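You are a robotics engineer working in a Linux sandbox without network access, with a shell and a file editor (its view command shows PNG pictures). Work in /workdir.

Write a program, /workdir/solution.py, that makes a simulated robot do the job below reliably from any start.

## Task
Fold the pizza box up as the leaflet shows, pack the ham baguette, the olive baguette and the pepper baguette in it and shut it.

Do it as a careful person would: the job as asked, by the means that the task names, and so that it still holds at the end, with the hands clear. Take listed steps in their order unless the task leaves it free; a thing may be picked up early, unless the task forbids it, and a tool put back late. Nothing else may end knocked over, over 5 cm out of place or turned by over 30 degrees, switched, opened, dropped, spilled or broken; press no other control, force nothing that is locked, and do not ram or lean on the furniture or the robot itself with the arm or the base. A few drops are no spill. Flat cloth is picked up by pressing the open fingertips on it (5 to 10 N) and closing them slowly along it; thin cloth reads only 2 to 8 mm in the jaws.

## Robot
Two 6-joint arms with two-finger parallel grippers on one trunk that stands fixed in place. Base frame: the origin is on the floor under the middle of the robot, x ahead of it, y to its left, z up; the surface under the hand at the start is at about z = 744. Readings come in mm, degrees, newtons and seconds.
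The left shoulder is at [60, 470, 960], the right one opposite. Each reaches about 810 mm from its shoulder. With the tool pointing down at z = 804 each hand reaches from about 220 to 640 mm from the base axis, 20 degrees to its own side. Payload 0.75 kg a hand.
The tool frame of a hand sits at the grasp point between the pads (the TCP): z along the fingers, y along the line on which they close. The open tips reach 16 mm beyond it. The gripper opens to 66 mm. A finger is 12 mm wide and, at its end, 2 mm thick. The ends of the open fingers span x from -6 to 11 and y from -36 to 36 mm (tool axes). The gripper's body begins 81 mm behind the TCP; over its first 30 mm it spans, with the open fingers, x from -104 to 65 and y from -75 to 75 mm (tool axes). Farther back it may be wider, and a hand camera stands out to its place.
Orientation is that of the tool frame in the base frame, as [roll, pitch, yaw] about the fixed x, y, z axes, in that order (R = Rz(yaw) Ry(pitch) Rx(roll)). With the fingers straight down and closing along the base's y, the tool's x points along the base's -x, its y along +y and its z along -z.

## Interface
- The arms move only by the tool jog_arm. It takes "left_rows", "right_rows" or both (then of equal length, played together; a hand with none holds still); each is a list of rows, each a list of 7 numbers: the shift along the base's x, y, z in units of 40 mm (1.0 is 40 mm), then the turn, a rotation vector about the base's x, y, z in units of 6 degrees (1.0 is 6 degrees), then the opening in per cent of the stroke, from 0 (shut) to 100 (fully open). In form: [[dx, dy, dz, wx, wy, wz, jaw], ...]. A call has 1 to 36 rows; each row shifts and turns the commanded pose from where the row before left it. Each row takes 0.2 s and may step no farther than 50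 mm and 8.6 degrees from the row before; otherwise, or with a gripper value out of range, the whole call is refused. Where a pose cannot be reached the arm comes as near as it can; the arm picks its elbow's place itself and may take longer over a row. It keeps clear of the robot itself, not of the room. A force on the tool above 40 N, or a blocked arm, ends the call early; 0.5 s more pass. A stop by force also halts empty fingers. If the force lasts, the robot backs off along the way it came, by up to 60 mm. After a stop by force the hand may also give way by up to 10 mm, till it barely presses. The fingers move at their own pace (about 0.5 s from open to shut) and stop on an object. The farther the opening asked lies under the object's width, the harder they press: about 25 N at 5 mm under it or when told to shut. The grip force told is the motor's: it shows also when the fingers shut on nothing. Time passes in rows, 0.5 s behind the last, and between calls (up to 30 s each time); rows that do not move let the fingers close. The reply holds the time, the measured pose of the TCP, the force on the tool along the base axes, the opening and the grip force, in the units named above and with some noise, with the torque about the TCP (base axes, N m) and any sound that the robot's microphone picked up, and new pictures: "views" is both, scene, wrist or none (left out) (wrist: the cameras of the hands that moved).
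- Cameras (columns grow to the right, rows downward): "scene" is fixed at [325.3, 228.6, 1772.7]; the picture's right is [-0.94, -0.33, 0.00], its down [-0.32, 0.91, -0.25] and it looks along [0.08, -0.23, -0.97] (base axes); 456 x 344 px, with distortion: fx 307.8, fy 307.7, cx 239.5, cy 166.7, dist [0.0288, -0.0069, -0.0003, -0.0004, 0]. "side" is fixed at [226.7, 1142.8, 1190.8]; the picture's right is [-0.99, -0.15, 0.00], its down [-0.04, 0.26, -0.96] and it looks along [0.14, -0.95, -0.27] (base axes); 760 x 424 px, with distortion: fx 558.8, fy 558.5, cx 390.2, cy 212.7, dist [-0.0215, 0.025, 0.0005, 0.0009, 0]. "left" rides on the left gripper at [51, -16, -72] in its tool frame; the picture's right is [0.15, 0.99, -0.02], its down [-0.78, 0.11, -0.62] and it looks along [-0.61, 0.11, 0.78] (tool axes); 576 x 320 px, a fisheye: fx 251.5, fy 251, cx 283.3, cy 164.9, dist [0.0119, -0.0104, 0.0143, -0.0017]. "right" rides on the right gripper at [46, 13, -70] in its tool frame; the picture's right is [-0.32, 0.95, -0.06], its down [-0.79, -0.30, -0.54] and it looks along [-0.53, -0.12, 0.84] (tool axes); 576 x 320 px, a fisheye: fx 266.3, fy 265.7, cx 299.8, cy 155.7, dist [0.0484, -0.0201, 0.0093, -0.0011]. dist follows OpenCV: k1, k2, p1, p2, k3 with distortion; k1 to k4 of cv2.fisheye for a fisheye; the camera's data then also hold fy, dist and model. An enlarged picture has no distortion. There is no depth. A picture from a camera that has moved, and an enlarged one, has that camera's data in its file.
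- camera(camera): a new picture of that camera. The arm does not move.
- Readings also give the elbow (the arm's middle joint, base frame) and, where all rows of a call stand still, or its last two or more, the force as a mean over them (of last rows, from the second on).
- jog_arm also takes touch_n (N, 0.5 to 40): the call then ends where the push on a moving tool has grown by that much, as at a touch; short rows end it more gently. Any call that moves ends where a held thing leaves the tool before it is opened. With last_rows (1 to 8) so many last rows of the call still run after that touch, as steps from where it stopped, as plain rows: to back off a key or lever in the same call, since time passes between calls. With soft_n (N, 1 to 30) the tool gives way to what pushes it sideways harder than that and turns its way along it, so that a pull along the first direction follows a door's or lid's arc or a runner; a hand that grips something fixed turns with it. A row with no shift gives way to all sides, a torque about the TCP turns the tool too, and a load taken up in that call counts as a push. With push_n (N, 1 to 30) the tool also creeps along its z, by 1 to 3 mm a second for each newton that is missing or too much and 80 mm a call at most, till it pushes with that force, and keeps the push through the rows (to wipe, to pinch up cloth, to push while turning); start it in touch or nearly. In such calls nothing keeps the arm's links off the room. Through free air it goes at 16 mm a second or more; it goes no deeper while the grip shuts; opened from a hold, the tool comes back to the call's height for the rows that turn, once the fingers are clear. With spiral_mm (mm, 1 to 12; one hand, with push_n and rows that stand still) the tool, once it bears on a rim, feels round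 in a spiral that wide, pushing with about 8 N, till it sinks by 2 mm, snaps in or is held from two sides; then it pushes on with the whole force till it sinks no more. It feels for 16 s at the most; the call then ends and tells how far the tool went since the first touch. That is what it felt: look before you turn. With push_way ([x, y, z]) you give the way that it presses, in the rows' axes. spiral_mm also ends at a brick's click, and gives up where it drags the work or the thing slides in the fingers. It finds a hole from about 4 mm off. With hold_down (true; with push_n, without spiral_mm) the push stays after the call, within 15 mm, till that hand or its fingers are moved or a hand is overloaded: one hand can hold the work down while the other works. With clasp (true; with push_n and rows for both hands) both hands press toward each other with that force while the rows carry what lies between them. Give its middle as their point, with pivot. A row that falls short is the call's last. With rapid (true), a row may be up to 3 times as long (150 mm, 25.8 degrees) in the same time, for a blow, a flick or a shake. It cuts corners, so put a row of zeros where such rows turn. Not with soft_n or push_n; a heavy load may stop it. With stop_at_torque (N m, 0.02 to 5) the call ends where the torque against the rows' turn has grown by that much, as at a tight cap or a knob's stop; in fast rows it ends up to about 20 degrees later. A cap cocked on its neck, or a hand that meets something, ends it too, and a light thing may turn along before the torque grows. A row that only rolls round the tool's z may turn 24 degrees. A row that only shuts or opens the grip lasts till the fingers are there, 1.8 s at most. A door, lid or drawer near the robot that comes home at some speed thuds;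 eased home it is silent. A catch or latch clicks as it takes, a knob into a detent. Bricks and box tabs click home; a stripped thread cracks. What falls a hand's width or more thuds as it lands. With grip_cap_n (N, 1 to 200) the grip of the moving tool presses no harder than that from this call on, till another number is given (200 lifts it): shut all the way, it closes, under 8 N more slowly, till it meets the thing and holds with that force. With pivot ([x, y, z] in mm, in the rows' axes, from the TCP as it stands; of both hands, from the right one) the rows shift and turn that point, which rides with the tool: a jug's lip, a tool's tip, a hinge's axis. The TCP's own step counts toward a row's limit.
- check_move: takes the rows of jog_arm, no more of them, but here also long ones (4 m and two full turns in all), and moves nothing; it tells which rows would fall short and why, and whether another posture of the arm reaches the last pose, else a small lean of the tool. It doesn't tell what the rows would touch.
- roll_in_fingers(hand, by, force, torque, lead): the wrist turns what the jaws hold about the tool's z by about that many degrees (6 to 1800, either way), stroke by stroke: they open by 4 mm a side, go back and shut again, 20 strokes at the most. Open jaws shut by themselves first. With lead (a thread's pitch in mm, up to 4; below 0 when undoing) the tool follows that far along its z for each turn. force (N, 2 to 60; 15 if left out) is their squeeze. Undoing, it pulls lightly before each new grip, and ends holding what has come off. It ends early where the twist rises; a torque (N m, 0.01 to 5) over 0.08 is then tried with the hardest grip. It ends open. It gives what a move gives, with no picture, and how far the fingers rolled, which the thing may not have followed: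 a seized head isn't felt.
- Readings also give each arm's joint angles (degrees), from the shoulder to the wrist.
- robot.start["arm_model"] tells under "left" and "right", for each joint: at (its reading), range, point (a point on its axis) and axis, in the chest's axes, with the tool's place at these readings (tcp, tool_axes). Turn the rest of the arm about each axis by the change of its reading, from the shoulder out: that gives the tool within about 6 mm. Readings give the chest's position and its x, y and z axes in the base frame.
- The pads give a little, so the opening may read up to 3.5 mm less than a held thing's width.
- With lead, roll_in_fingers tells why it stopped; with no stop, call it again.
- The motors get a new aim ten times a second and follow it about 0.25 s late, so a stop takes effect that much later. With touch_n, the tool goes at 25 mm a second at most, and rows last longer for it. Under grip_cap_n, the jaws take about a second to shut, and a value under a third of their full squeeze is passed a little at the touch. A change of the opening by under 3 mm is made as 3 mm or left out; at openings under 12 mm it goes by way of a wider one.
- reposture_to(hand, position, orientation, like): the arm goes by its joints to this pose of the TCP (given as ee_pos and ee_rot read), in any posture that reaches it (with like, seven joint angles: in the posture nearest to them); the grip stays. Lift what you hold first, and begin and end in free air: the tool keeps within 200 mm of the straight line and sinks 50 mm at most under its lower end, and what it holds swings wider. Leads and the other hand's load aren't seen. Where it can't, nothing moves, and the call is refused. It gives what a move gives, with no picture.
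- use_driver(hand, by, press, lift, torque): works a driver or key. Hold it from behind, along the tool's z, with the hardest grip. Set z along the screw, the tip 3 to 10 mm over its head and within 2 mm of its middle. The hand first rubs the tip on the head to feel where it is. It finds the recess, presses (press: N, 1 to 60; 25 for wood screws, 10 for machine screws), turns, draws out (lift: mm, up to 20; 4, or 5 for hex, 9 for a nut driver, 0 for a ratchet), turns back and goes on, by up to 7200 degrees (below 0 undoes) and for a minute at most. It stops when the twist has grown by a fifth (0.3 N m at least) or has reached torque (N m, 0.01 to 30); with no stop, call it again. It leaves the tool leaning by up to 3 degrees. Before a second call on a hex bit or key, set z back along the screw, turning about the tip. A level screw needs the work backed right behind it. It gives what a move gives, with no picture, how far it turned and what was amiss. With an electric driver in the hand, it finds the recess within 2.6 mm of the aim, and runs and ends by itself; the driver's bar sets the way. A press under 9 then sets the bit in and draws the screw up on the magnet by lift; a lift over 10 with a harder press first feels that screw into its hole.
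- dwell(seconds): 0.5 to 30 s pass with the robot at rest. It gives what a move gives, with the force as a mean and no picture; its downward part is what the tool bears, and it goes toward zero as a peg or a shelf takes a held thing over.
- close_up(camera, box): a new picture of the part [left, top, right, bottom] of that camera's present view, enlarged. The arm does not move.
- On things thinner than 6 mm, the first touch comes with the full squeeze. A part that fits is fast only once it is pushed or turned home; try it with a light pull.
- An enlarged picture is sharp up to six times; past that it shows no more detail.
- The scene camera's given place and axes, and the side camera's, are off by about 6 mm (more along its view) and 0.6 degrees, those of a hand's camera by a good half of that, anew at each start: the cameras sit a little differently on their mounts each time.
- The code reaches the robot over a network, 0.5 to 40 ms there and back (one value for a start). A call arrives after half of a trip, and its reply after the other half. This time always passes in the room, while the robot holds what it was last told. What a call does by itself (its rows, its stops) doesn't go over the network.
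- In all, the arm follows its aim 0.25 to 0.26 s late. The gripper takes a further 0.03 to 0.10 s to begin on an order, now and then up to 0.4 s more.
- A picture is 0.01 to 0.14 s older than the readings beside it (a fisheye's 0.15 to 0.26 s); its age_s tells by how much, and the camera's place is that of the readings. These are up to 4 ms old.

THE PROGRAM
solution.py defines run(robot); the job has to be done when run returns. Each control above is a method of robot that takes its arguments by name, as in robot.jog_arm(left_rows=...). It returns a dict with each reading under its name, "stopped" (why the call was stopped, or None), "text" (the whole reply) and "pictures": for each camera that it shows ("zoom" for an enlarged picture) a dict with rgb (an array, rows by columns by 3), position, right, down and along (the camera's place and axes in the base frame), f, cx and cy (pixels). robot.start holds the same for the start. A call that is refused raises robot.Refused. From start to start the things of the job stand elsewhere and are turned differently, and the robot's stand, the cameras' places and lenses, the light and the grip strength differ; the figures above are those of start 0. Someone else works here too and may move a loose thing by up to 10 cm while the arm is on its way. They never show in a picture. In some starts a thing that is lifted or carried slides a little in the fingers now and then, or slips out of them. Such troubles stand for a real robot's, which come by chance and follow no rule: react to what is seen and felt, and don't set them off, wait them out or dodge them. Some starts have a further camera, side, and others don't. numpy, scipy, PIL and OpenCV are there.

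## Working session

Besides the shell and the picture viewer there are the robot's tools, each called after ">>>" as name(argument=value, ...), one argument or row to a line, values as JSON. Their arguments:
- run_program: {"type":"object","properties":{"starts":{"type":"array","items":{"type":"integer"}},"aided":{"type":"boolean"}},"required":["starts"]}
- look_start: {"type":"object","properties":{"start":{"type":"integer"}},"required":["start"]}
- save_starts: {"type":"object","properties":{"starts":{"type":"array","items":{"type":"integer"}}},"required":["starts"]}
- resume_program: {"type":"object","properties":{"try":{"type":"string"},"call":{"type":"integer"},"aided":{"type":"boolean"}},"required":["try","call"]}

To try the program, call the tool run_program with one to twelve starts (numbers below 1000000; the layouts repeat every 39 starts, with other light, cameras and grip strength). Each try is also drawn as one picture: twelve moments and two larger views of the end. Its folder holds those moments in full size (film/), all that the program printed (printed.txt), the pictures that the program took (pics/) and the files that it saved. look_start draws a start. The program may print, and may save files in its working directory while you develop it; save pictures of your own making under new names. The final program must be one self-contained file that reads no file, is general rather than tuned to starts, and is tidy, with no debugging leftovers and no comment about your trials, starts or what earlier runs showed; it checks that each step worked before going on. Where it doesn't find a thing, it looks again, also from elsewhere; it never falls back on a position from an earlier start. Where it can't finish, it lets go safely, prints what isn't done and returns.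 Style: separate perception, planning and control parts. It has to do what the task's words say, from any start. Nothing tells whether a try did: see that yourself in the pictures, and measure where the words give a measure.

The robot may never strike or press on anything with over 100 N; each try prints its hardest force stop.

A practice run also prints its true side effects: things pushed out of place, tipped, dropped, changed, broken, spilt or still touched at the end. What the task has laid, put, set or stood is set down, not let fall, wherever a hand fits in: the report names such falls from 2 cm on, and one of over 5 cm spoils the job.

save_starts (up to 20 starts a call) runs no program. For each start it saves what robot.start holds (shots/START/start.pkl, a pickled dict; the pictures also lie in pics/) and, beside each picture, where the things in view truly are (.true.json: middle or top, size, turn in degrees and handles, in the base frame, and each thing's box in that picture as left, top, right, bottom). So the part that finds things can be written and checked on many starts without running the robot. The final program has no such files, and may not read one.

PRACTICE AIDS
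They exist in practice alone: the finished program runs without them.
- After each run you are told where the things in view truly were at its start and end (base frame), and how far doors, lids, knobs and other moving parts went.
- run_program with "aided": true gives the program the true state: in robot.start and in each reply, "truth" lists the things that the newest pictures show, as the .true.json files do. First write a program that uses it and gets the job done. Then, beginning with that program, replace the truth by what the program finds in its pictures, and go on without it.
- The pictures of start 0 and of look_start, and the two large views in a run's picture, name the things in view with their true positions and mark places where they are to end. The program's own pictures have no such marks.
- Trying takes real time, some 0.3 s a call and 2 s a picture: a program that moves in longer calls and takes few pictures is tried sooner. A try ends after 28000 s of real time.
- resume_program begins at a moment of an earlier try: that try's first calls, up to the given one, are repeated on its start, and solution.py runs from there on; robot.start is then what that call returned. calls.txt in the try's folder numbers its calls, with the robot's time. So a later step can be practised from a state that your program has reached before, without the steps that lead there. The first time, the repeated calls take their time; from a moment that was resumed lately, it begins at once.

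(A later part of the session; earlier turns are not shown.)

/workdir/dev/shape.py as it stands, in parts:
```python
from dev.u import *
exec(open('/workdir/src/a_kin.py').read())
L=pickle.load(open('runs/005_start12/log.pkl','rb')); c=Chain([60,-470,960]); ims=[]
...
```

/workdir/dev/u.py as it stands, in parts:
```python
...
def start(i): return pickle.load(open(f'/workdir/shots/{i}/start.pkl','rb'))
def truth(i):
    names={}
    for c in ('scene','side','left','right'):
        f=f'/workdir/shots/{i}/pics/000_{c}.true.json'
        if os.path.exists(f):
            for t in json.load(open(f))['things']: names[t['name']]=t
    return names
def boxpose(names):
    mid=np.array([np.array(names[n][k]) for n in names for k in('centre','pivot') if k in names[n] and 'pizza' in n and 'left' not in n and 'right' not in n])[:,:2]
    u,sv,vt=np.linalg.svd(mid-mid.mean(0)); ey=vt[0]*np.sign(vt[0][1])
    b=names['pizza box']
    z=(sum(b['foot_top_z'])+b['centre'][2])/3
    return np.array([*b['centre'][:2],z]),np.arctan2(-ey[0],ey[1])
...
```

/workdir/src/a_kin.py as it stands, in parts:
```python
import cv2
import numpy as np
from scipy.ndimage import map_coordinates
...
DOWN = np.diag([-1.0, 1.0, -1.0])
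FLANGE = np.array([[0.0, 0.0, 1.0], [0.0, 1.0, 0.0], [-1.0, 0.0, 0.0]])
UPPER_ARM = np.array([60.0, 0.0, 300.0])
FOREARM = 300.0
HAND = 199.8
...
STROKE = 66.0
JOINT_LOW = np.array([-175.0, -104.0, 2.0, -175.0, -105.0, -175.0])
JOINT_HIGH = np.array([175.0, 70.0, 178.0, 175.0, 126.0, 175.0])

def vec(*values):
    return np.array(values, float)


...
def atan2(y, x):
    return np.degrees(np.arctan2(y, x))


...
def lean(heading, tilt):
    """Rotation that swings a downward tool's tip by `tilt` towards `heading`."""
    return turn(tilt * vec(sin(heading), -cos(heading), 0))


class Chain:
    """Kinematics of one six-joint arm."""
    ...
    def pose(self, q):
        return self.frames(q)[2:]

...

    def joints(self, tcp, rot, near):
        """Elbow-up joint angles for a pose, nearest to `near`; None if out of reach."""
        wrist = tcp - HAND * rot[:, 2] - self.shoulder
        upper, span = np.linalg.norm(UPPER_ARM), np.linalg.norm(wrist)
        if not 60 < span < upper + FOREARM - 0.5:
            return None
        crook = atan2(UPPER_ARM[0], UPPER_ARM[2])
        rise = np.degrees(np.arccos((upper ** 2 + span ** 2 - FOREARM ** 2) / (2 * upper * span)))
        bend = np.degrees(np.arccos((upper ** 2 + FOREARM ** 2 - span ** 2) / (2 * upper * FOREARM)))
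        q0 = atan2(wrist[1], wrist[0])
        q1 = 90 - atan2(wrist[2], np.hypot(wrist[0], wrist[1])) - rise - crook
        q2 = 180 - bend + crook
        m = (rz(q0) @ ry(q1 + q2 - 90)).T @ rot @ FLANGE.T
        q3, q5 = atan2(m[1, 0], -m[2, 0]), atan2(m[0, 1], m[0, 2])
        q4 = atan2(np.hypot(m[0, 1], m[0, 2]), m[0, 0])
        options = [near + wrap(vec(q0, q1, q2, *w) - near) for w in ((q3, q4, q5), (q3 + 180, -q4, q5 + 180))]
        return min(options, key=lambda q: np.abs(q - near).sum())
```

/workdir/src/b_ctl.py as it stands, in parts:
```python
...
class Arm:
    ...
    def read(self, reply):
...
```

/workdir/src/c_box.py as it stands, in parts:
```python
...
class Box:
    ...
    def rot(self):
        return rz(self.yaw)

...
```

View /workdir/start0/pics/000_scene.png

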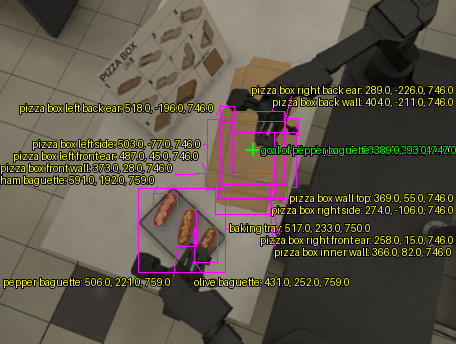

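View /workdir/start0/pics/000_side.png

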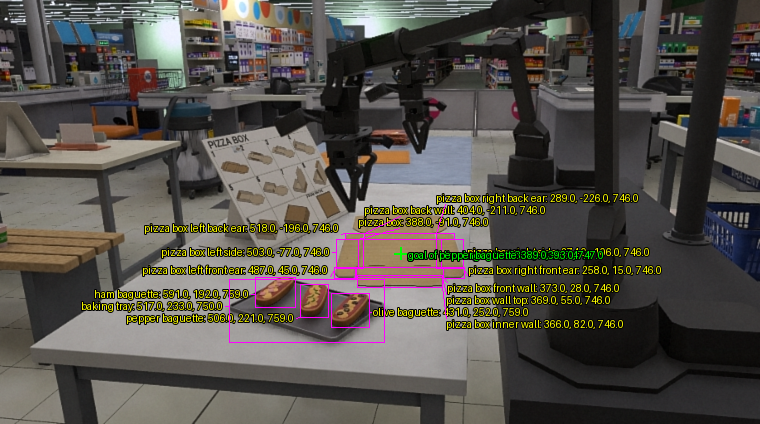

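```bash
cd /workdir && ls pics shots/12 shots/12/pics runs/020_start12 && cat dev/u.py dev/fit0.py dev/fit1.py dev/dry.py dev/top.py dev/res.py && python3 -c "
import json
t=json.load(open('shots/12/pics/000_scene.true.json'))
print(type(t))
for x in (t if isinstance(t,list) else t.get('things',t)): print(x)
"
```

```text
pics:

runs/020_start12:
calls.txt
film
film.png
log.pkl
out.txt
pics
printed.txt
s_029_roll.pkl
s_029_roll.png
s_044_roll.pkl
s_044_roll.png
s_049_t.pkl
s_049_t.png
s_054_t.pkl
s_054_t.png
s_063_t.pkl
s_063_t.png
solution.py

shots/12:
pics
start.pkl

shots/12/pics:
000_left.json
000_left.png
000_left.true.json
000_right.json
000_right.png
000_right.true.json
000_scene.json
000_scene.png
000_scene.true.json
000_side.json
000_side.png
000_side.true.json
import pickle,json,numpy as np,cv2,os,sys
sys.path.insert(0,'/workdir')
from mont import mont
np.set_printoptions(precision=2,suppress=True,linewidth=170)
def start(i): return pickle.load(open(f'/workdir/shots/{i}/start.pkl','rb'))
def truth(i):
    names={}
    for c in ('scene','side','left','right'):
        f=f'/workdir/shots/{i}/pics/000_{c}.true.json'
        if os.path.exists(f):
            for t in json.load(open(f))['things']: names[t['name']]=t
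    return names
def boxpose(names):
    mid=np.array([np.array(names[n][k]) for n in names for k in('centre','pivot') if k in names[n] and 'pizza' in n and 'left' not in n and 'right' not in n])[:,:2]
    u,sv,vt=np.linalg.svd(mid-mid.mean(0)); ey=vt[0]*np.sign(vt[0][1])
    b=names['pizza box']
    z=(sum(b['foot_top_z'])+b['centre'][2])/3
    return np.array([*b['centre'][:2],z]),np.arctan2(-ey[0],ey[1])
def loadpic(f):
    p=json.load(open(f.replace('.png','.json')))
    for k in('position','right','down','along','dist'):
        if k in p:p[k]=np.array(p[k],float)
    p['rgb']=cv2.imread(f)[:,:,::-1].copy(); return p
def proj(p,X):
    d=np.asarray(X,float)-p['position']; x=d@p['right'];y=d@p['down'];z=d@p['along']
    m=p.get('model')
    if m=='fisheye':
        r=np.hypot(x,y)+1e-9; t=np.arctan2(r,z);k=p['dist']; td=t*(1+k[0]*t**2+k[1]*t**4+k[2]*t**6+k[3]*t**8); a=x/r*td;b=y/r*td
    else:
        a=x/z;b=y/z
        if m=='radial':
            k=p['dist'];r2=a*a+b*b;s=1+k[0]*r2+k[1]*r2**2+k[4]*r2**3
            a,b=a*s+2*k[2]*a*b+k[3]*(r2+2*a*a),b*s+k[2]*(r2+2*b*b)+2*k[3]*a*b
    return np.stack([p['f']*a+p['cx'],p.get('fy',p['f'])*b+p['cy']],-1)
def rect(p,o,eu,ev,w,h):
    u,v=np.meshgrid(np.arange(w),np.arange(h)); X=np.array(o,float)+u[...,None]*np.array(eu,float)+v[...,None]*np.array(ev,float)
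    m=proj(p,X).astype('f4'); return cv2.remap(p['rgb'],m[...,0],m[...,1],cv2.INTER_CUBIC)[:,:,::-1].copy()
from dev.u import *
from dev.lib0 import *
from scipy.optimize import least_squares
from scipy.ndimage import map_coordinates
import glob
exec(open('/workdir/dev/kin0.py').read())
np.set_printoptions(precision=2)
HALF=[[(0,196.4),(33,196.4)],[(36,199.2),(66,199.2)],[(69,196.4),(86,196.4),(88.5,156)],[(96,152.3),(128,152.3),(137.9,132.5),(137.9,95)],[(139.5,92),(139.5,-92)],[(137.9,-95),(137.9,-129),(128,-147.5),(100,-147.5)],[(102.5,-156.5),(112,-166.5),(120.5,-180),(127.2,-194),(127.2,-304.3),(89,-318)],[(81,-329),(70.7,-365.3),(0,-365.3)]]
def outline(step=4):
    P=[];N=[]
    for c in HALF:
        for a,b in zip(c,c[1:]):
            a,b=np.array(a),np.array(b); L=np.linalg.norm(b-a); n=max(1,int(L/step)); t=(b-a)/L
            for i in range(n):
                for s in(1,-1):
                    p=a+(b-a)*(i+.5)/n; P.append([s*p[0],p[1],0]); N.append([-s*t[1],t[0],0])
    return np.array(P),np.array(N)
OP,ON=outline()
def samp(im,uv): return map_coordinates(im,[uv[...,1],uv[...,0]],order=1,cval=np.nan)
def moved(p,x,piv):
    R=Rot.from_rotvec(np.radians(x[3:])).as_matrix(); q=dict(p)
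    q['position']=piv+R@(p['position']-piv)+x[:3]
    for k in('right','down','along'): q[k]=R@p[k]
    return q
def match(p,P,N,rng,H=1.6):
    im=cv2.GaussianBlur(p['rgb'].astype('f4'),(0,0),0.7); ch=(im[...,0]-im[...,2])/(im[...,0]+im[...,2]+10); lum=im.max(2)
    vis=((p['position']-P)*N).sum(1)>0
    X=P+np.outer(np.where(vis,-H,H),[0,0,1]); T=np.cross(N,[0,0,1])
    u=proj(p,X); t=proj(p,X+T)-u; n=np.c_[t[:,1],-t[:,0]]; n/=np.linalg.norm(n,axis=1)[:,None]; n*=np.sign(((proj(p,X+N)-u)*n).sum(1))[:,None]
    s=np.arange(-rng-3,rng+3.01,.5); uv=u[:,None]+s[None,:,None]*n[:,None]
    c=samp(ch,uv); l=samp(lum,uv)
    g=(c[:,4:-8]-c[:,8:-4]); ok=(c[:,:-12]>.15)&(c[:,12:]<.1)&(l[:,12:]>70)&(l[:,:-12]>60)
    g=np.nan_to_num(g); sc=np.where(ok,g,0)*(1-.3*(s[6:-6]/rng)**2); k=np.clip(sc.argmax(1),1,g.shape[1]-2); i=np.arange(len(k)); good=sc[i,k]>.05
    a,b,cc=g[i,k-1],g[i,k],g[i,k+1]; d=s[6:-6][k]+np.clip(.25*(a-cc)/np.minimum(a-2*b+cc,-1e-6),-.5,.5)
    return X[good],(u+d[:,None]*n)[good],n[good]
def pnp(p,o,a,piv,x0=np.zeros(6)):
    P=OP@rz(np.degrees(a)).T+o;N=ON@rz(np.degrees(a)).T; x=x0.copy()
    for rng in(30,20,12,6,3,3):
        X,u,n=match(moved(p,x,piv),P,N,rng)
        f=lambda x:np.r_[((proj(moved(p,x,piv),X)-u)*n).sum(1),(x-x0)*[.1,.1,.1,.2,.2,.2]*rng/6]
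        r=least_squares(f,x,loss='cauchy',f_scale=rng/5); x=r.x
    sd=np.sqrt(np.diag(np.linalg.inv(r.jac.T@r.jac+1e-9*np.eye(6))))
    return x,sd,np.median(np.abs(r.fun)),(X,u,n)
from dev.fit0 import *
def frames(h,q,g=np.zeros(8)):
    R0=rz(q[0]); p0=SH[h]+g[3:6]; R1=R0@ry(q[1]); p2=p0+R1@[60,0,300+g[0]]; R2=R1@ry(q[2]-90); p4=p2+R2@[300+g[1],0,0]
    R3=R2@rx(q[3]);R4=R3@ry(q[4]);R5=R4@rx(q[5]); pt=p4+R5@[199.8+g[2],0,0]
    return np.array([p0,p0,p2,p4,p4,p4]),np.array([[0,0,1],R0[:,1],R0[:,1],R2[:,0],R3[:,1],R4[:,0]]),pt,R5@ry(90)
def grav(h,q):
    P,A,pt,R=frames(h,q); t=np.zeros(6)
    for m,c,k in((.79,P[1]+.69*(P[2]-P[1]),2),(.32,P[2]+.35*(P[3]-P[2]),3),(.41,P[2]+.84*(P[3]-P[2]),4),(.115,P[4]+47*A[5],5),(.6,pt+R@[-12,0,-90],6)):
        t[:k]+=(np.cross(c-P[:k],[0,0,-9.81e-3*m])*A[:k]).sum(1)
    return t
def jac(h,q):
    P,A,pt,R=frames(h,q); return np.c_[np.cross(A,pt-P),A].T
# kinematic dry run of solution.py: catches reach errors and typos
import sys,os,pickle,numpy as np
from dev.u import start,truth
n=int(sys.argv[1]) if len(sys.argv)>1 else 12
os.makedirs('/tmp/dry',exist_ok=True); src=open('/workdir/solution.py').read(); os.chdir('/tmp/dry')
exec(compile(src,'/workdir/solution.py','exec'))
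class Fake:
    def __init__(s): s.start=start(n); s.start['truth']=list(truth(n).values())
    def __getattr__(s,k):
        def f(**kw):
            r=dict(text='',stopped=None,truth=s.start['truth'],pictures=dict(s.start['pictures'],zoom=s.start['pictures']['scene'])); return r
        return f
_play=Rig.play
def play(self,paths,**kw):
    kw.pop('free',None); _play(self,paths,**kw)
    for a in paths: a.q_read=a.q_aim.copy(); a.width=a.gap
Rig.play=play
def td(self,arm,depth): self.go(arm,arm.aim[0]-depth*.55*UP); return True
Rig.touch_down=td
def ang(rig,s): return 45
if os.environ.get('SH'):
    _tb=tbox
    def tbox(rig):
        o,y=_tb(rig); return o+(len(LOG)>8)*vec(*eval(os.environ['SH']),0),y
if os.environ.get('A'): ang=lambda rig,s:float(os.environ['A'])
run(Fake()); print('dry ok',len(LOG),'calls')
from dev.u import *
ims=[]
for i in range(39):
    s=start(i); t=truth(i); o,a=boxpose(t); p=s['pictures']['scene']; k=5
    im=rect(p,[900,650,o[2]],[0,-k,0],[-k,0,0],280,170); im=np.clip(im*(170/np.percentile(im,90)),0,255).astype('u1')
    P=lambda x,y:(int((650-y)/k),int((900-x)/k))
    for x in(200,300,400,500): cv2.line(im,P(x,650),P(x,620),(0,0,255)); cv2.line(im,P(x,10),P(x,-10),(0,0,255))
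    if 'leaflet' in t:
        l=t['leaflet']; c=np.array(l['centre'][:2]); y=np.radians(l['yaw']); R=np.array([[np.cos(y),-np.sin(y)],[np.sin(y),np.cos(y)]])
        cv2.polylines(im,[np.array([P(*(c+R@(np.array(l['size'][:2])*q/2))) for q in((1,1),(1,-1),(-1,-1),(-1,1))])],True,(255,0,0))
    cv2.putText(im,str(i),(4,16),0,.55,(0,255,255),2); ims.append(im)
mont(ims,'/tmp/m.png',7,280)
# emits the state of run RUN after call N as source, for resume_program
import sys,pickle,glob,base64,zlib
run,n=sys.argv[1].split(':'); d=glob.glob(f'/workdir/runs/{run}*')[0]; L=pickle.load(open(d+'/log.pkl','rb')); e=L[int(n)-1]
s=pickle.load(open(f"/workdir/shots/{int(d.split('start')[1].split('_')[0])%39}/start.pkl",'rb'))
print("RESUME=pickle.loads(__import__('zlib').decompress(__import__('base64').b64decode(%r)))"%base64.b64encode(zlib.compress(pickle.dumps(dict(n=int(n),st=e['st'],extra=e.get('extra'),TF=e.get('TF',{}),arm_model=s['arm_model'],cams={k:dict(v,rgb=v['rgb']*0) for k,v in s['pictures'].items() if k in('scene','side')})))))
<class 'dict'>
{'name': 'pizza box', 'centre': [404.0, -52.0, 733.0], 'size': [183.0, 193.0, 3.0], 'yaw': -177.0, 'tilt': 0, 'foot_top_z': [731.0, 734.0], 'box': [227, 148, 306, 243]}
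{'name': 'ham baguette', 'centre': [377.0, 336.0, 745.0], 'size': [117.0, 41.0, 19.0], 'yaw': 61.0, 'tilt': 0, 'foot_top_z': [735.0, 754.0], 'box': [117, 100, 143, 139]}
{'name': 'pizza box inside', 'top': [404.0, -53.0, 734.0], 'size': [156.0, 156.0], 'yaw': -177.0}
{'name': 'olive baguette', 'centre': [536.0, 302.0, 745.0], 'size': [117.0, 41.0, 19.0], 'yaw': -81.0, 'tilt': 0, 'foot_top_z': [735.0, 754.0], 'box': [157, 72, 196, 96]}
{'name': 'pepper baguette', 'centre': [449.0, 300.0, 745.0], 'size': [117.0, 41.0, 19.0], 'yaw': -126.0, 'tilt': 0, 'foot_top_z': [735.0, 754.0], 'box': [147, 88, 168, 128]}
{'name': 'pizza box right side', 'centre': [289.0, -58.0, 733.0], 'moves': 'turns', 'axis': [-0.06, 1.0, 0.0], 'pivot': [313.0, -57.0, 733.0], 'now': 0.0, 'shut_open': [90.0, 0.0], 'box': [194, 206, 213, 230]}
{'name': 'pizza box right front ear', 'centre': [281.0, 64.0, 733.0], 'handles': [[284.0, 87.0, 733.0]], 'moves': 'turns', 'axis': [1.0, 0.06, 0.0], 'pivot': [282.0, 35.0, 733.0], 'now': -0.0, 'shut_open': [90.0, 0.0], 'box': [177, 195, 204, 220]}
{'name': 'pizza box right back ear', 'centre': [296.0, -178.0, 733.0], 'handles': [[301.0, -199.0, 733.0]], 'moves': 'turns', 'axis': [-1.0, -0.06, 0.0], 'pivot': [294.0, -152.0, 733.0], 'now': 0.0, 'shut_open': [90.0, 0.0], 'box': [277, 253, 287, 265]}
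{'name': 'baking tray', 'centre': [466.0, 314.0, 737.0], 'size': [160.0, 275.0, 11.0], 'yaw': 85.0, 'tilt': 0, 'foot_top_z': [731.0, 742.0], 'box': [102, 52, 211, 153]}
{'name': 'pizza box front wall', 'centre': [397.0, 69.0, 733.0], 'moves': 'turns', 'axis': [1.0, 0.06, 0.0], 'pivot': [398.0, 45.0, 733.0], 'now': -0.0, 'shut_open': [90.0, 0.0], 'box': [186, 138, 241, 205]}
{'name': 'pizza box back wall', 'centre': [411.0, -172.0, 733.0], 'moves': 'turns', 'axis': [-1.0, -0.06, 0.0], 'pivot': [410.0, -148.0, 733.0], 'now': -0.0, 'shut_open': [90.0, 0.0], 'box': [272, 186, 322, 258]}
{'name': 'pizza box wall top', 'centre': [395.0, 96.0, 733.0], 'moves': 'turns', 'axis': [1.0, 0.06, 0.0], 'pivot': [395.0, 93.0, 733.0], 'now': -0.0, 'shut_open': [90.0, 0.0], 'box': [186, 139, 225, 194]}
{'name': 'pizza box inner wall', 'centre': [394.0, 123.0, 733.0], 'handles': [[393.0, 139.0, 733.0]], 'moves': 'turns', 'axis': [1.0, 0.06, 0.0], 'pivot': [395.0, 100.0, 733.0], 'now': 0.0, 'shut_open': [90.0, 0.0], 'box': [172, 131, 223, 193]}
{'name': 'pizza box left side', 'centre': [519.0, -45.0, 733.0], 'moves': 'turns', 'axis': [0.06, -1.0, 0.0], 'pivot': [495.0, -46.0, 733.0], 'now': 0.0, 'shut_open': [90.0, 0.0], 'box': [242, 134, 314, 185]}
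{'name': 'pizza box right lid wing', 'centre': [313.0, -297.0, 733.0], 'handles': [[300.0, -309.0, 733.0]], 'moves': 'turns', 'axis': [-0.06, 1.0, 0.0], 'pivot': [331.0, -293.0, 733.0], 'now': 0.0, 'shut_open': [90.0, 0.0], 'box': [288, 257, 353, 308]}
{'name': 'pizza box left front ear', 'centre': [512.0, 78.0, 733.0], 'handles': [[501.0, 100.0, 733.0]], 'moves': 'turns', 'axis': [1.0, 0.06, 0.0], 'pivot': [514.0, 48.0, 733.0], 'now': -0.0, 'shut_open': [90.0, 0.0], 'box': [224, 127, 251, 147]}
```

```bash
cd /workdir && ./py dev/top.py && cat > /tmp/l.py <<'E'
from dev.u import *
for i in range(39):
    t=truth(i); o,a=boxpose(t); l=t.get('leaflet'); tr=t.get('baking tray')
    print(i,o[:2].round(),round(np.degrees(a)),'tray',tr and (tr['centre'][:2],tr['yaw']),'leaf',l and (l['centre'][:2],l['yaw']),[k for k in t if 'pizza' not in k and 'bag' not in k and k not in('leaflet','baking tray')])
E
./py /tmp/l.py | sed 's/\.0//g; s/\. / /g' | tr -s ' '
```

```text
0 [388 -91.] 7 tray ([517, 233], 67) leaf None []
1 [ 316 -106.] -7 tray ([382, 333], -168) leaf None []
2 [ 328 -239.] 13 tray ([416, 171], 85) leaf None []
3 [ 358 -150.] -5 tray ([445, 249], 162) leaf None []
4 [ 298 -197.] -12 tray None leaf ([602, -463], -108) []
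5 [ 447 -172.] 10 tray ([399, 220], -148) leaf None []
6 [ 344 -140.] -65 tray ([534, 260], 41) leaf None []
7 [405 -79.] 21 tray ([371, 303], -173) leaf None []
8 [ 413 -226.] -1 tray ([468, 172], -157) leaf None []
9 [ 479 -118.] 12 tray ([472, 272], 70) leaf None []
10 [ 315 -209.] -9 tray ([390, 152], 70) leaf ([627, -237], -95) []
11 [307 -14.] 14 tray ([397, 267], -107) leaf None []
12 [404 -52.] 3 tray ([466, 314], 85) leaf None []
13 [ 309 -226.] -17 tray ([450, 93], -117) leaf None []
14 [ 325 -130.] -7 tray ([397, 164], -96) leaf None []
15 [ 369 -152.] -4 tray ([522, 211], -43) leaf None []
16 [357 -84.] 15 tray ([391, 289], -35) leaf None []
17 [300 -99.] -7 tray ([427, 250], 30) leaf None []
18 [ 443 -120.] 19 tray ([471, 170], 69) leaf None []
19 [315 10.] 5 tray None leaf None []
20 [ 297 -181.] 10 tray ([299, 272], 45) leaf ([623, -76], -70) []
21 [355 -60.] -8 tray ([415, 285], -119) leaf None []
22 [ 351 -126.] -18 tray ([434, 210], -119) leaf None []
23 [ 341 -163.] 11 tray ([315, 269], 57) leaf None []
24 [ 436 -135.] 22 tray ([472, 296], 5) leaf None []
25 [281 -31.] -5 tray ([429, 343], -80) leaf None []
26 [ 317 -203.] -11 tray ([322, 174], 165) leaf ([627, -153], -92) []
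27 [ 438 -118.] -2 tray ([380, 178], 108) leaf None []
28 [365 -66.] 32 tray ([389, 308], 145) leaf None []
29 [ 351 -195.] 0 tray ([423, 154], -77) leaf None []
30 [ 440 -186.] -27 tray ([482, 181], 109) leaf None []
31 [ 327 -212.] -9 tray ([404, 184], -19) leaf None []
32 [ 387 -246.] 6 tray None leaf None []
33 [ 453 -127.] -7 tray ([448, 209], -89) leaf None []
34 [ 299 -111.] -5 tray ([321, 273], -88) leaf ([571, -124], -95) []
35 [474 -59.] 1 tray ([412, 316], -94) leaf None []
36 [ 300 -171.] -6 tray ([323, 253], 179) leaf ([635, -170], -104) []
37 [ 338 -238.] -8 tray ([430, 76], -114) leaf ([641, -391], -106) []
38 [ 353 -135.] -8 tray ([447, 263], -108) leaf None []
```

View /tmp/m.png

```text
The path /tmp/m.png does not exist. Please provide a valid path.
```

```bash
cd /workdir && ls -la /tmp/m.png; cat mont.py py
```

```text
import sys,cv2,numpy as np
def mont(files,out,cols=3,w=600):
    ims=[]
    for f in files:
        im=cv2.imread(f) if isinstance(f,str) else f
        im=cv2.resize(im,(w,int(im.shape[0]*w/im.shape[1])),interpolation=cv2.INTER_CUBIC if w>im.shape[1] else cv2.INTER_AREA)
        if isinstance(f,str): cv2.putText(im,f.split('/')[-1],(4,14),0,0.45,(0,255,255),1)
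        ims.append(im)
    h=max(i.shape[0] for i in ims)
    ims=[np.pad(i,((0,h-i.shape[0]),(0,0),(0,0))) for i in ims]
    while len(ims)%cols: ims.append(ims[0]*0)
    cv2.imwrite(out,np.vstack([np.hstack(ims[r:r+cols]) for r in range(0,len(ims),cols)]))
if __name__=='__main__':
    mont(sys.argv[4:],sys.argv[1],int(sys.argv[2]),int(sys.argv[3]))
#!/bin/bash
rm -f /tmp/m.png
PYTHONPATH=/workdir:/workdir/dev:$PYTHONPATH exec python3 "$@"ls: cannot access '/tmp/m.png': No such file or directory
```

View /tmp/m.png

```text
The path /tmp/m.png does not exist. Please provide a valid path.
```

```bash
cd /workdir && ./py dev/top.py
```

```text
(no output)
```

View /tmp/m.png

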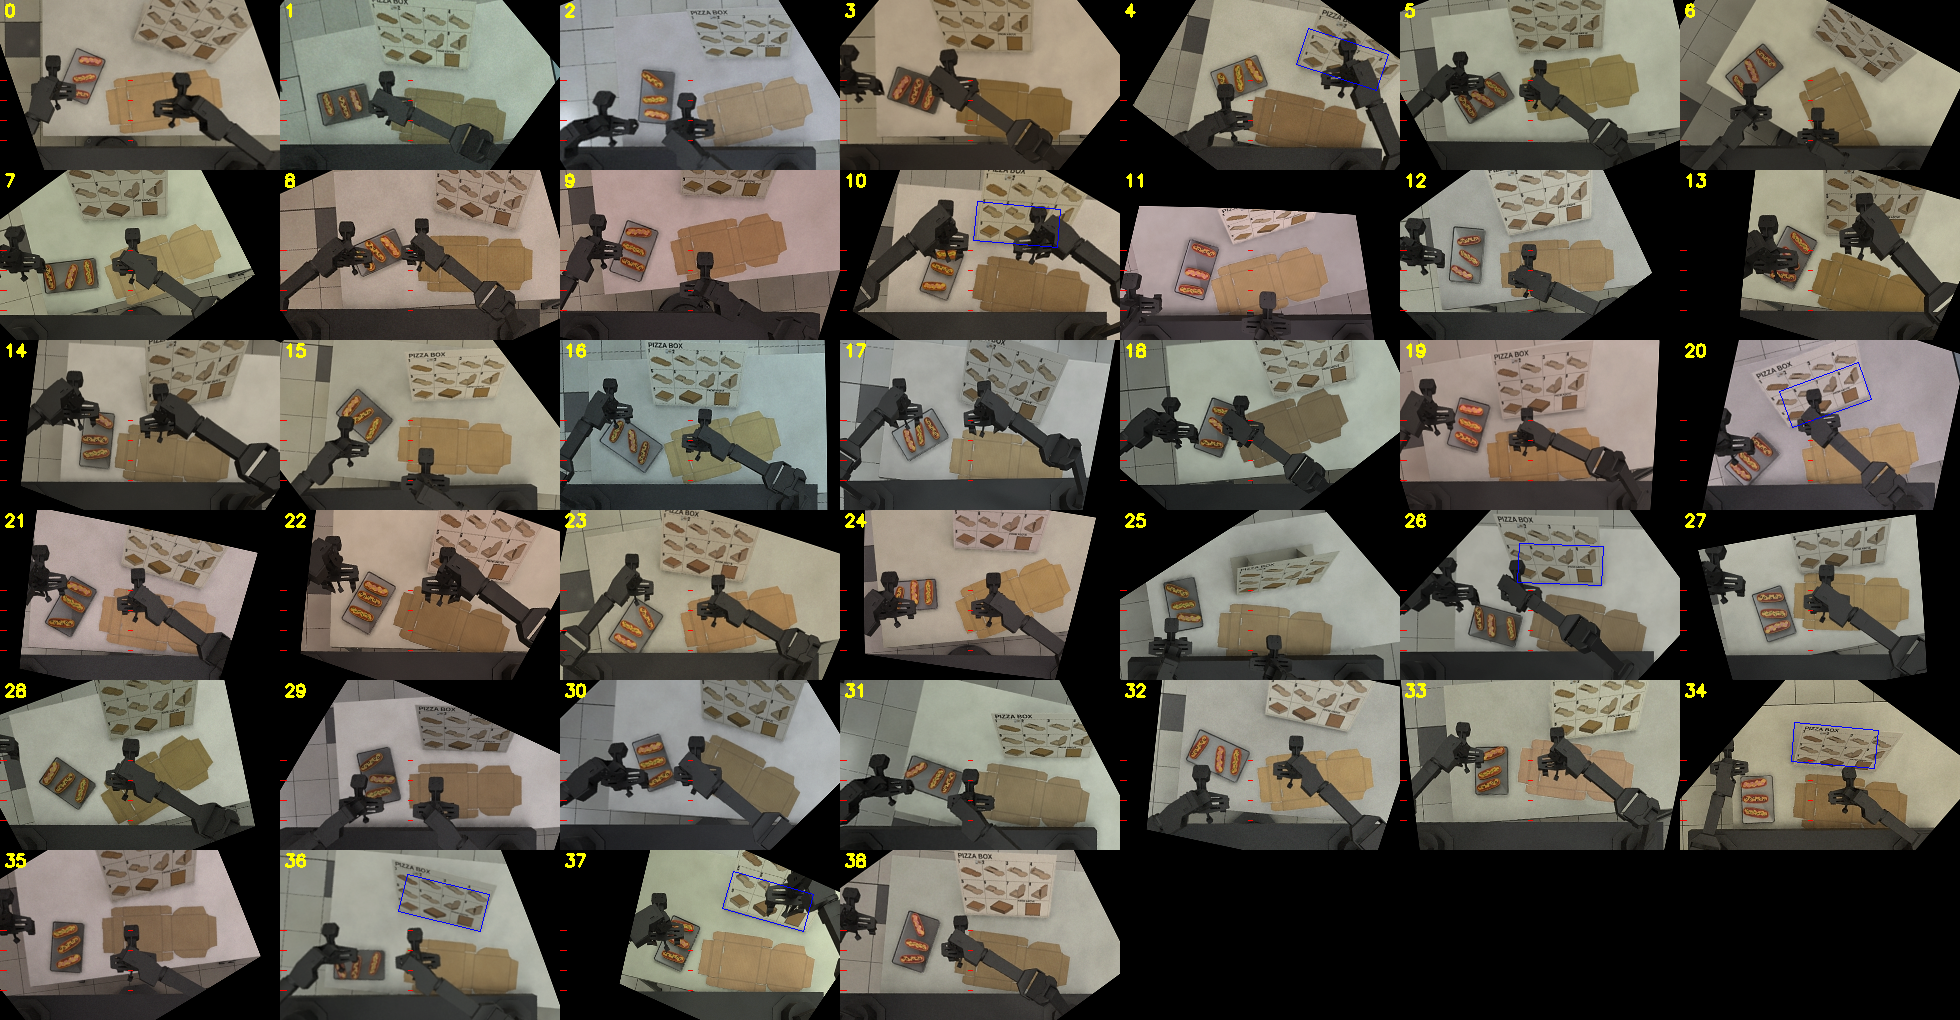

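```bash
cd /workdir && mkdir -p old && cp -r src old/src_v1 && python3 - <<'E'
import re
s=open('src/a_kin.py').read()
s=s.replace("import cv2\n","from dataclasses import dataclass, field, replace\nfrom itertools import product\n\nimport cv2\n",1)
i=s.index("    def joints(self, tcp, rot, near):")
s=s[:i]+'''    def joints(self, tcp, rot):
        """Joint angles (elbow up, wrist bent down) for any number of poses; NaN if out of reach."""
        wrist = tcp - HAND * rot[..., 2] - self.shoulder
        upper, span = np.linalg.norm(UPPER_ARM), np.linalg.norm(wrist, axis=-1)
        span = np.where((span > 60) & (span < upper + FOREARM - 0.5), span, np.nan)
        crook = atan2(UPPER_ARM[0], UPPER_ARM[2])
        rise = np.degrees(np.arccos((upper ** 2 + span ** 2 - FOREARM ** 2) / (2 * upper * span)))
        bend = np.degrees(np.arccos((upper ** 2 + FOREARM ** 2 - span ** 2) / (2 * upper * FOREARM)))
        q0 = atan2(wrist[..., 1], wrist[..., 0])
        q1 = 90 - atan2(wrist[..., 2], np.hypot(wrist[..., 0], wrist[..., 1])) - rise - crook
        q2 = 180 - bend + crook
        c0, s0, c2, s2 = (f(a)[..., None] for a in (q0, q1 + q2 - 90) for f in (cos, sin))
        x, y, z = np.moveaxis(rot @ FLANGE.T, -2, 0)
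        x, y = c0 * x + s0 * y, c0 * y - s0 * x
        x, z = c2 * x - s2 * z, s2 * x + c2 * z
        q4 = atan2(np.hypot(x[..., 1], x[..., 2]), x[..., 0])
        return np.stack([q0, q1, q2, atan2(y[..., 0], -z[..., 0]), q4, atan2(x[..., 1], x[..., 2])], -1)
'''
s=s.replace("JOINT_LOW = np.array([-175.0, -104.0, 2.0, -175.0, -105.0, -175.0])\nJOINT_HIGH = np.array([175.0, 70.0, 178.0, 175.0, 126.0, 175.0])",
"JOINT_LOW = np.array([-120.0, -70.0, 26.0, -168.0, 16.0, -168.0])\nJOINT_HIGH = np.array([120.0, 67.0, 160.0, 168.0, 121.0, 168.0])")
open('src/a_kin.py','w').write(s)
E
python3 - <<'E'
import pickle
s=pickle.load(open('/workdir/shots/12/start.pkl','rb'))
for h in('left','right'): print(s['arm_model'][h]['range'])
exec(open('/workdir/src/a_kin.py').read())
c=Chain([60,-470,960])
for sp in(200,250,560,570,580,590,596,600):
    print(sp,c.joints(vec(60+sp,-470,751),DOWN).round(1), c.joints(vec(60+sp+115,-470,748),lean(0,35)@DOWN).round(1))
q=vec(20,10,80,-120,40,100); print(c.joints(*c.pose(q)))
E
cat runs/020_start12/out.txt | tr -s ' ' | cut -c1-110 | sed -n 1,32p
```

```text
[[-175.0, 175.0], [-104.0, 70.0], [0.0, 0.0], [2.0, 178.0], [-175.0, 175.0], [-105.0, 126.0], [-175.0, 175.0]]
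[[-175.0, 175.0], [-104.0, 70.0], [0.0, 0.0], [2.0, 178.0], [-175.0, 175.0], [-105.0, 126.0], [-175.0, 175.0]]
200 [  0.   12.2 152.7   0.   15.    0. ] [  0.   23.7 151.5 180.   30.2 180. ]
250 [  0.   16.4 142.6   0.   21.    0. ] [  0.   25.7 141.5 180.   22.3 180. ]
560 [ 0.  57.4 56.2  0.  66.4  0. ] [ 0. 62. 55.  0. 28.  0.]
570 [ 0.  60.  50.9  0.  69.1  0. ] [ 0.  64.6 49.6  0.  30.8  0. ]
580 [ 0.  63.  44.9  0.  72.1  0. ] [ 0.  67.6 43.4  0.  34.1  0. ]
590 [ 0.  66.6 37.6  0.  75.8  0. ] [ 0.  71.3 35.6  0.  38.1  0. ]
596 [ 0.  69.3 32.   0.  78.7  0. ] [ 0.  74.3 29.5  0.  41.2  0. ]
600 [ 0.  71.7 27.3  0.  81.1  0. ] [ 0.  77.1 23.8  0.  44.1  0. ]
[  20.   10.   80. -120.   40.  100.]
15 L box 419,-26,2 | err [-0.1 0.6 -0.9] w 66.0 0.1
corner1-corner2 [-1.9 11.9 -0. ]
24 in box 419,-26,2 | err [-1.9 0.9 0.1] w 66.0 0.1
25 12 box 419,-27,3 Rs=2.1 | err [ 1.4 -0.6 -0.5] w 66.0 0.1
26 24 box 419,-27,3 Rs=1.3 | err [ 1.2 -0.7 -1.2] w 66.0 0.0
27 35 box 419,-27,3 Rs=1.4 | err [-0.3 -1.5 -1.9] w 66.0 0.2
28 35 box 419,-27,3 Rs=1.4 | err [-0.8 -1.5 -1.8] w 66.0 0.1
29 roll box 419,-27,3 Rs=1.4
30 eased box 419,-27,3 Rs=1.8 | err [-1.7 -0.9 -1.4] w 66.0 0.1
corner1-corner2 [-2.9 11.6 0. ]
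39 in box 419,-27,3 Rs=1.3 | err [ 0.2 -1.5 -0.4] w 66.0 0.2
40 12 box 419,-27,3 Rs=4 | err [ 0.4 -1.7 -0.8] w 66.0 0.3
41 24 box 419,-27,3 Rs=6.8 | err [ 0.6 -2.4 -1.2] w 66.0 0.1
42 35 box 419,-27,3 Rs=8.7 | err [ 1.3 -3. -2. ] w 66.0 0.5
43 35 box 419,-27,3 Rs=8.6 | err [ 1.6 -3. -2.3] w 66.0 0.5
44 roll box 419,-27,3 Rs=8.6
45 eased box 419,-27,3 Rs=6.1 | err [-0.2 -0.7 -1.5] w 66.0 0.0
46 top20 box 420,-27,3 Rs=10.2 | err [-2.3 -1.2 -4.4] w 66.0 0.4
 F [-6.2 -4.1 -9.9]
47 back7 box 420,-27,3 Rs=4.4 | err [ 0.4 -1. -0.8] w 66.0 0.0
48 top30 box 420,-27,3 Rs=13.2 | err [-7.2 -0.9 -6.1] w 66.0 0.2
 F [-12. -5.6 -9.6]
49 t box 420,-27,3 Rs=13.2
50 back7 box 420,-27,3 Rs=3.8 | err [ 0.4 -0.1 -0.7] w 66.0 0.1
51 top45 box 423,-27,4 Rs=23.8 | err [-8.8 -0.9 -7.5] w 66.0 0.3
 F [-4.2 15.1 -8.5]
52 back7 box 423,-27,4 Rs=9.3 | err [ 1.1 0. -0.6] w 66.0 0.1
53 top60 box 424,-28,4 Rs=56.1 | err [-2. 2.2 -0.5] w 66.0 0.2
 F [-4.6 0.9 -5.4]
54 t box 424,-28,4 Rs=56.2
55 back15 box 424,-28,4 Rs=26 | err [-0.1 -0.1 -1.6] w 66.0 0.0
56 top90 box 425,-28,5 Rs=83.9 | err [-1.4 1.1 -1.3] w 66.0 0.4
```

```bash
cd /workdir && grep -n "def joints" -A3 src/a_kin.py && ls src && python3 - <<'E'
import pickle
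L=pickle.load(open('/workdir/runs/020_start12/log.pkl','rb'))
print([k for k in L[40]]); print(L[40]['text'][:900])
E
```

```text
117:    def joints(self, tcp, rot):
118-        """Joint angles (elbow up, wrist bent down) for any number of poses; NaN if out of reach."""
119-        wrist = tcp - HAND * rot[..., 2] - self.shoulder
120-        upper, span = np.linalg.norm(UPPER_ARM), np.linalg.norm(wrist, axis=-1)
a_kin.py
b_ctl.py
c_box.py
['stopped', 'text', 'time', 'left_ee_pos', 'left_ee_rot', 'left_contact_force', 'left_wrist_torque', 'left_grip_width', 'left_gripper_force', 'left_joint angles', 'left_elbow', 'right_ee_pos', 'right_ee_rot', 'right_contact_force', 'right_wrist_torque', 'right_grip_width', 'right_gripper_force', 'right_joint angles', 'right_elbow', "left joints allow a turn about the tool's z of", "right joints allow a turn about the tool's z of", 'chest position', 'chest axes', 'truth', 'name', 'kw', 'st']
time: 51.0
left_ee_pos: [469.1, 20.8, 756.8]
left_ee_rot: [-177.2, 31.3, 110.3]
left_contact_force: [7.3, 1.2, 22.8]
left_wrist_torque: [0.18, 0.2, -0.03]
left_grip_width: 66.0
left_gripper_force: 0.1
left_joint angles: [42.3, 51.6, 0.0, 73.5, 32.3, 31.9, -52.4]
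left_elbow: [261.1, 287.1, 1100.1]
right_ee_pos: [304.9, -88.3, 755.4]
right_ee_rot: [-164.0, -22.4, -82.3]
right_contact_force: [-12.5, -15.7, 5.7]
right_wrist_torque: [0.3, 0.24, -0.07]
right_grip_width: 66.0
right_gripper_force: 0.1
right_joint angles: [68.0, 45.3, 0.0, 85.6, -28.0, 63.7, -17.1]
right_elbow: [156.0, -234.0, 1129.1]
left joints allow a turn about the tool's z of: [120.0, -220.0]
right joints allow a turn about the tool's z of: [190.0, -40.0]
chest position: [-0.5, -0.1, 960.0]
chest axes: [[1.0, 0.0, 0.0005], [0.0, 1.0, 0.0], [-0.0005, 0.0, 1.0]]
```

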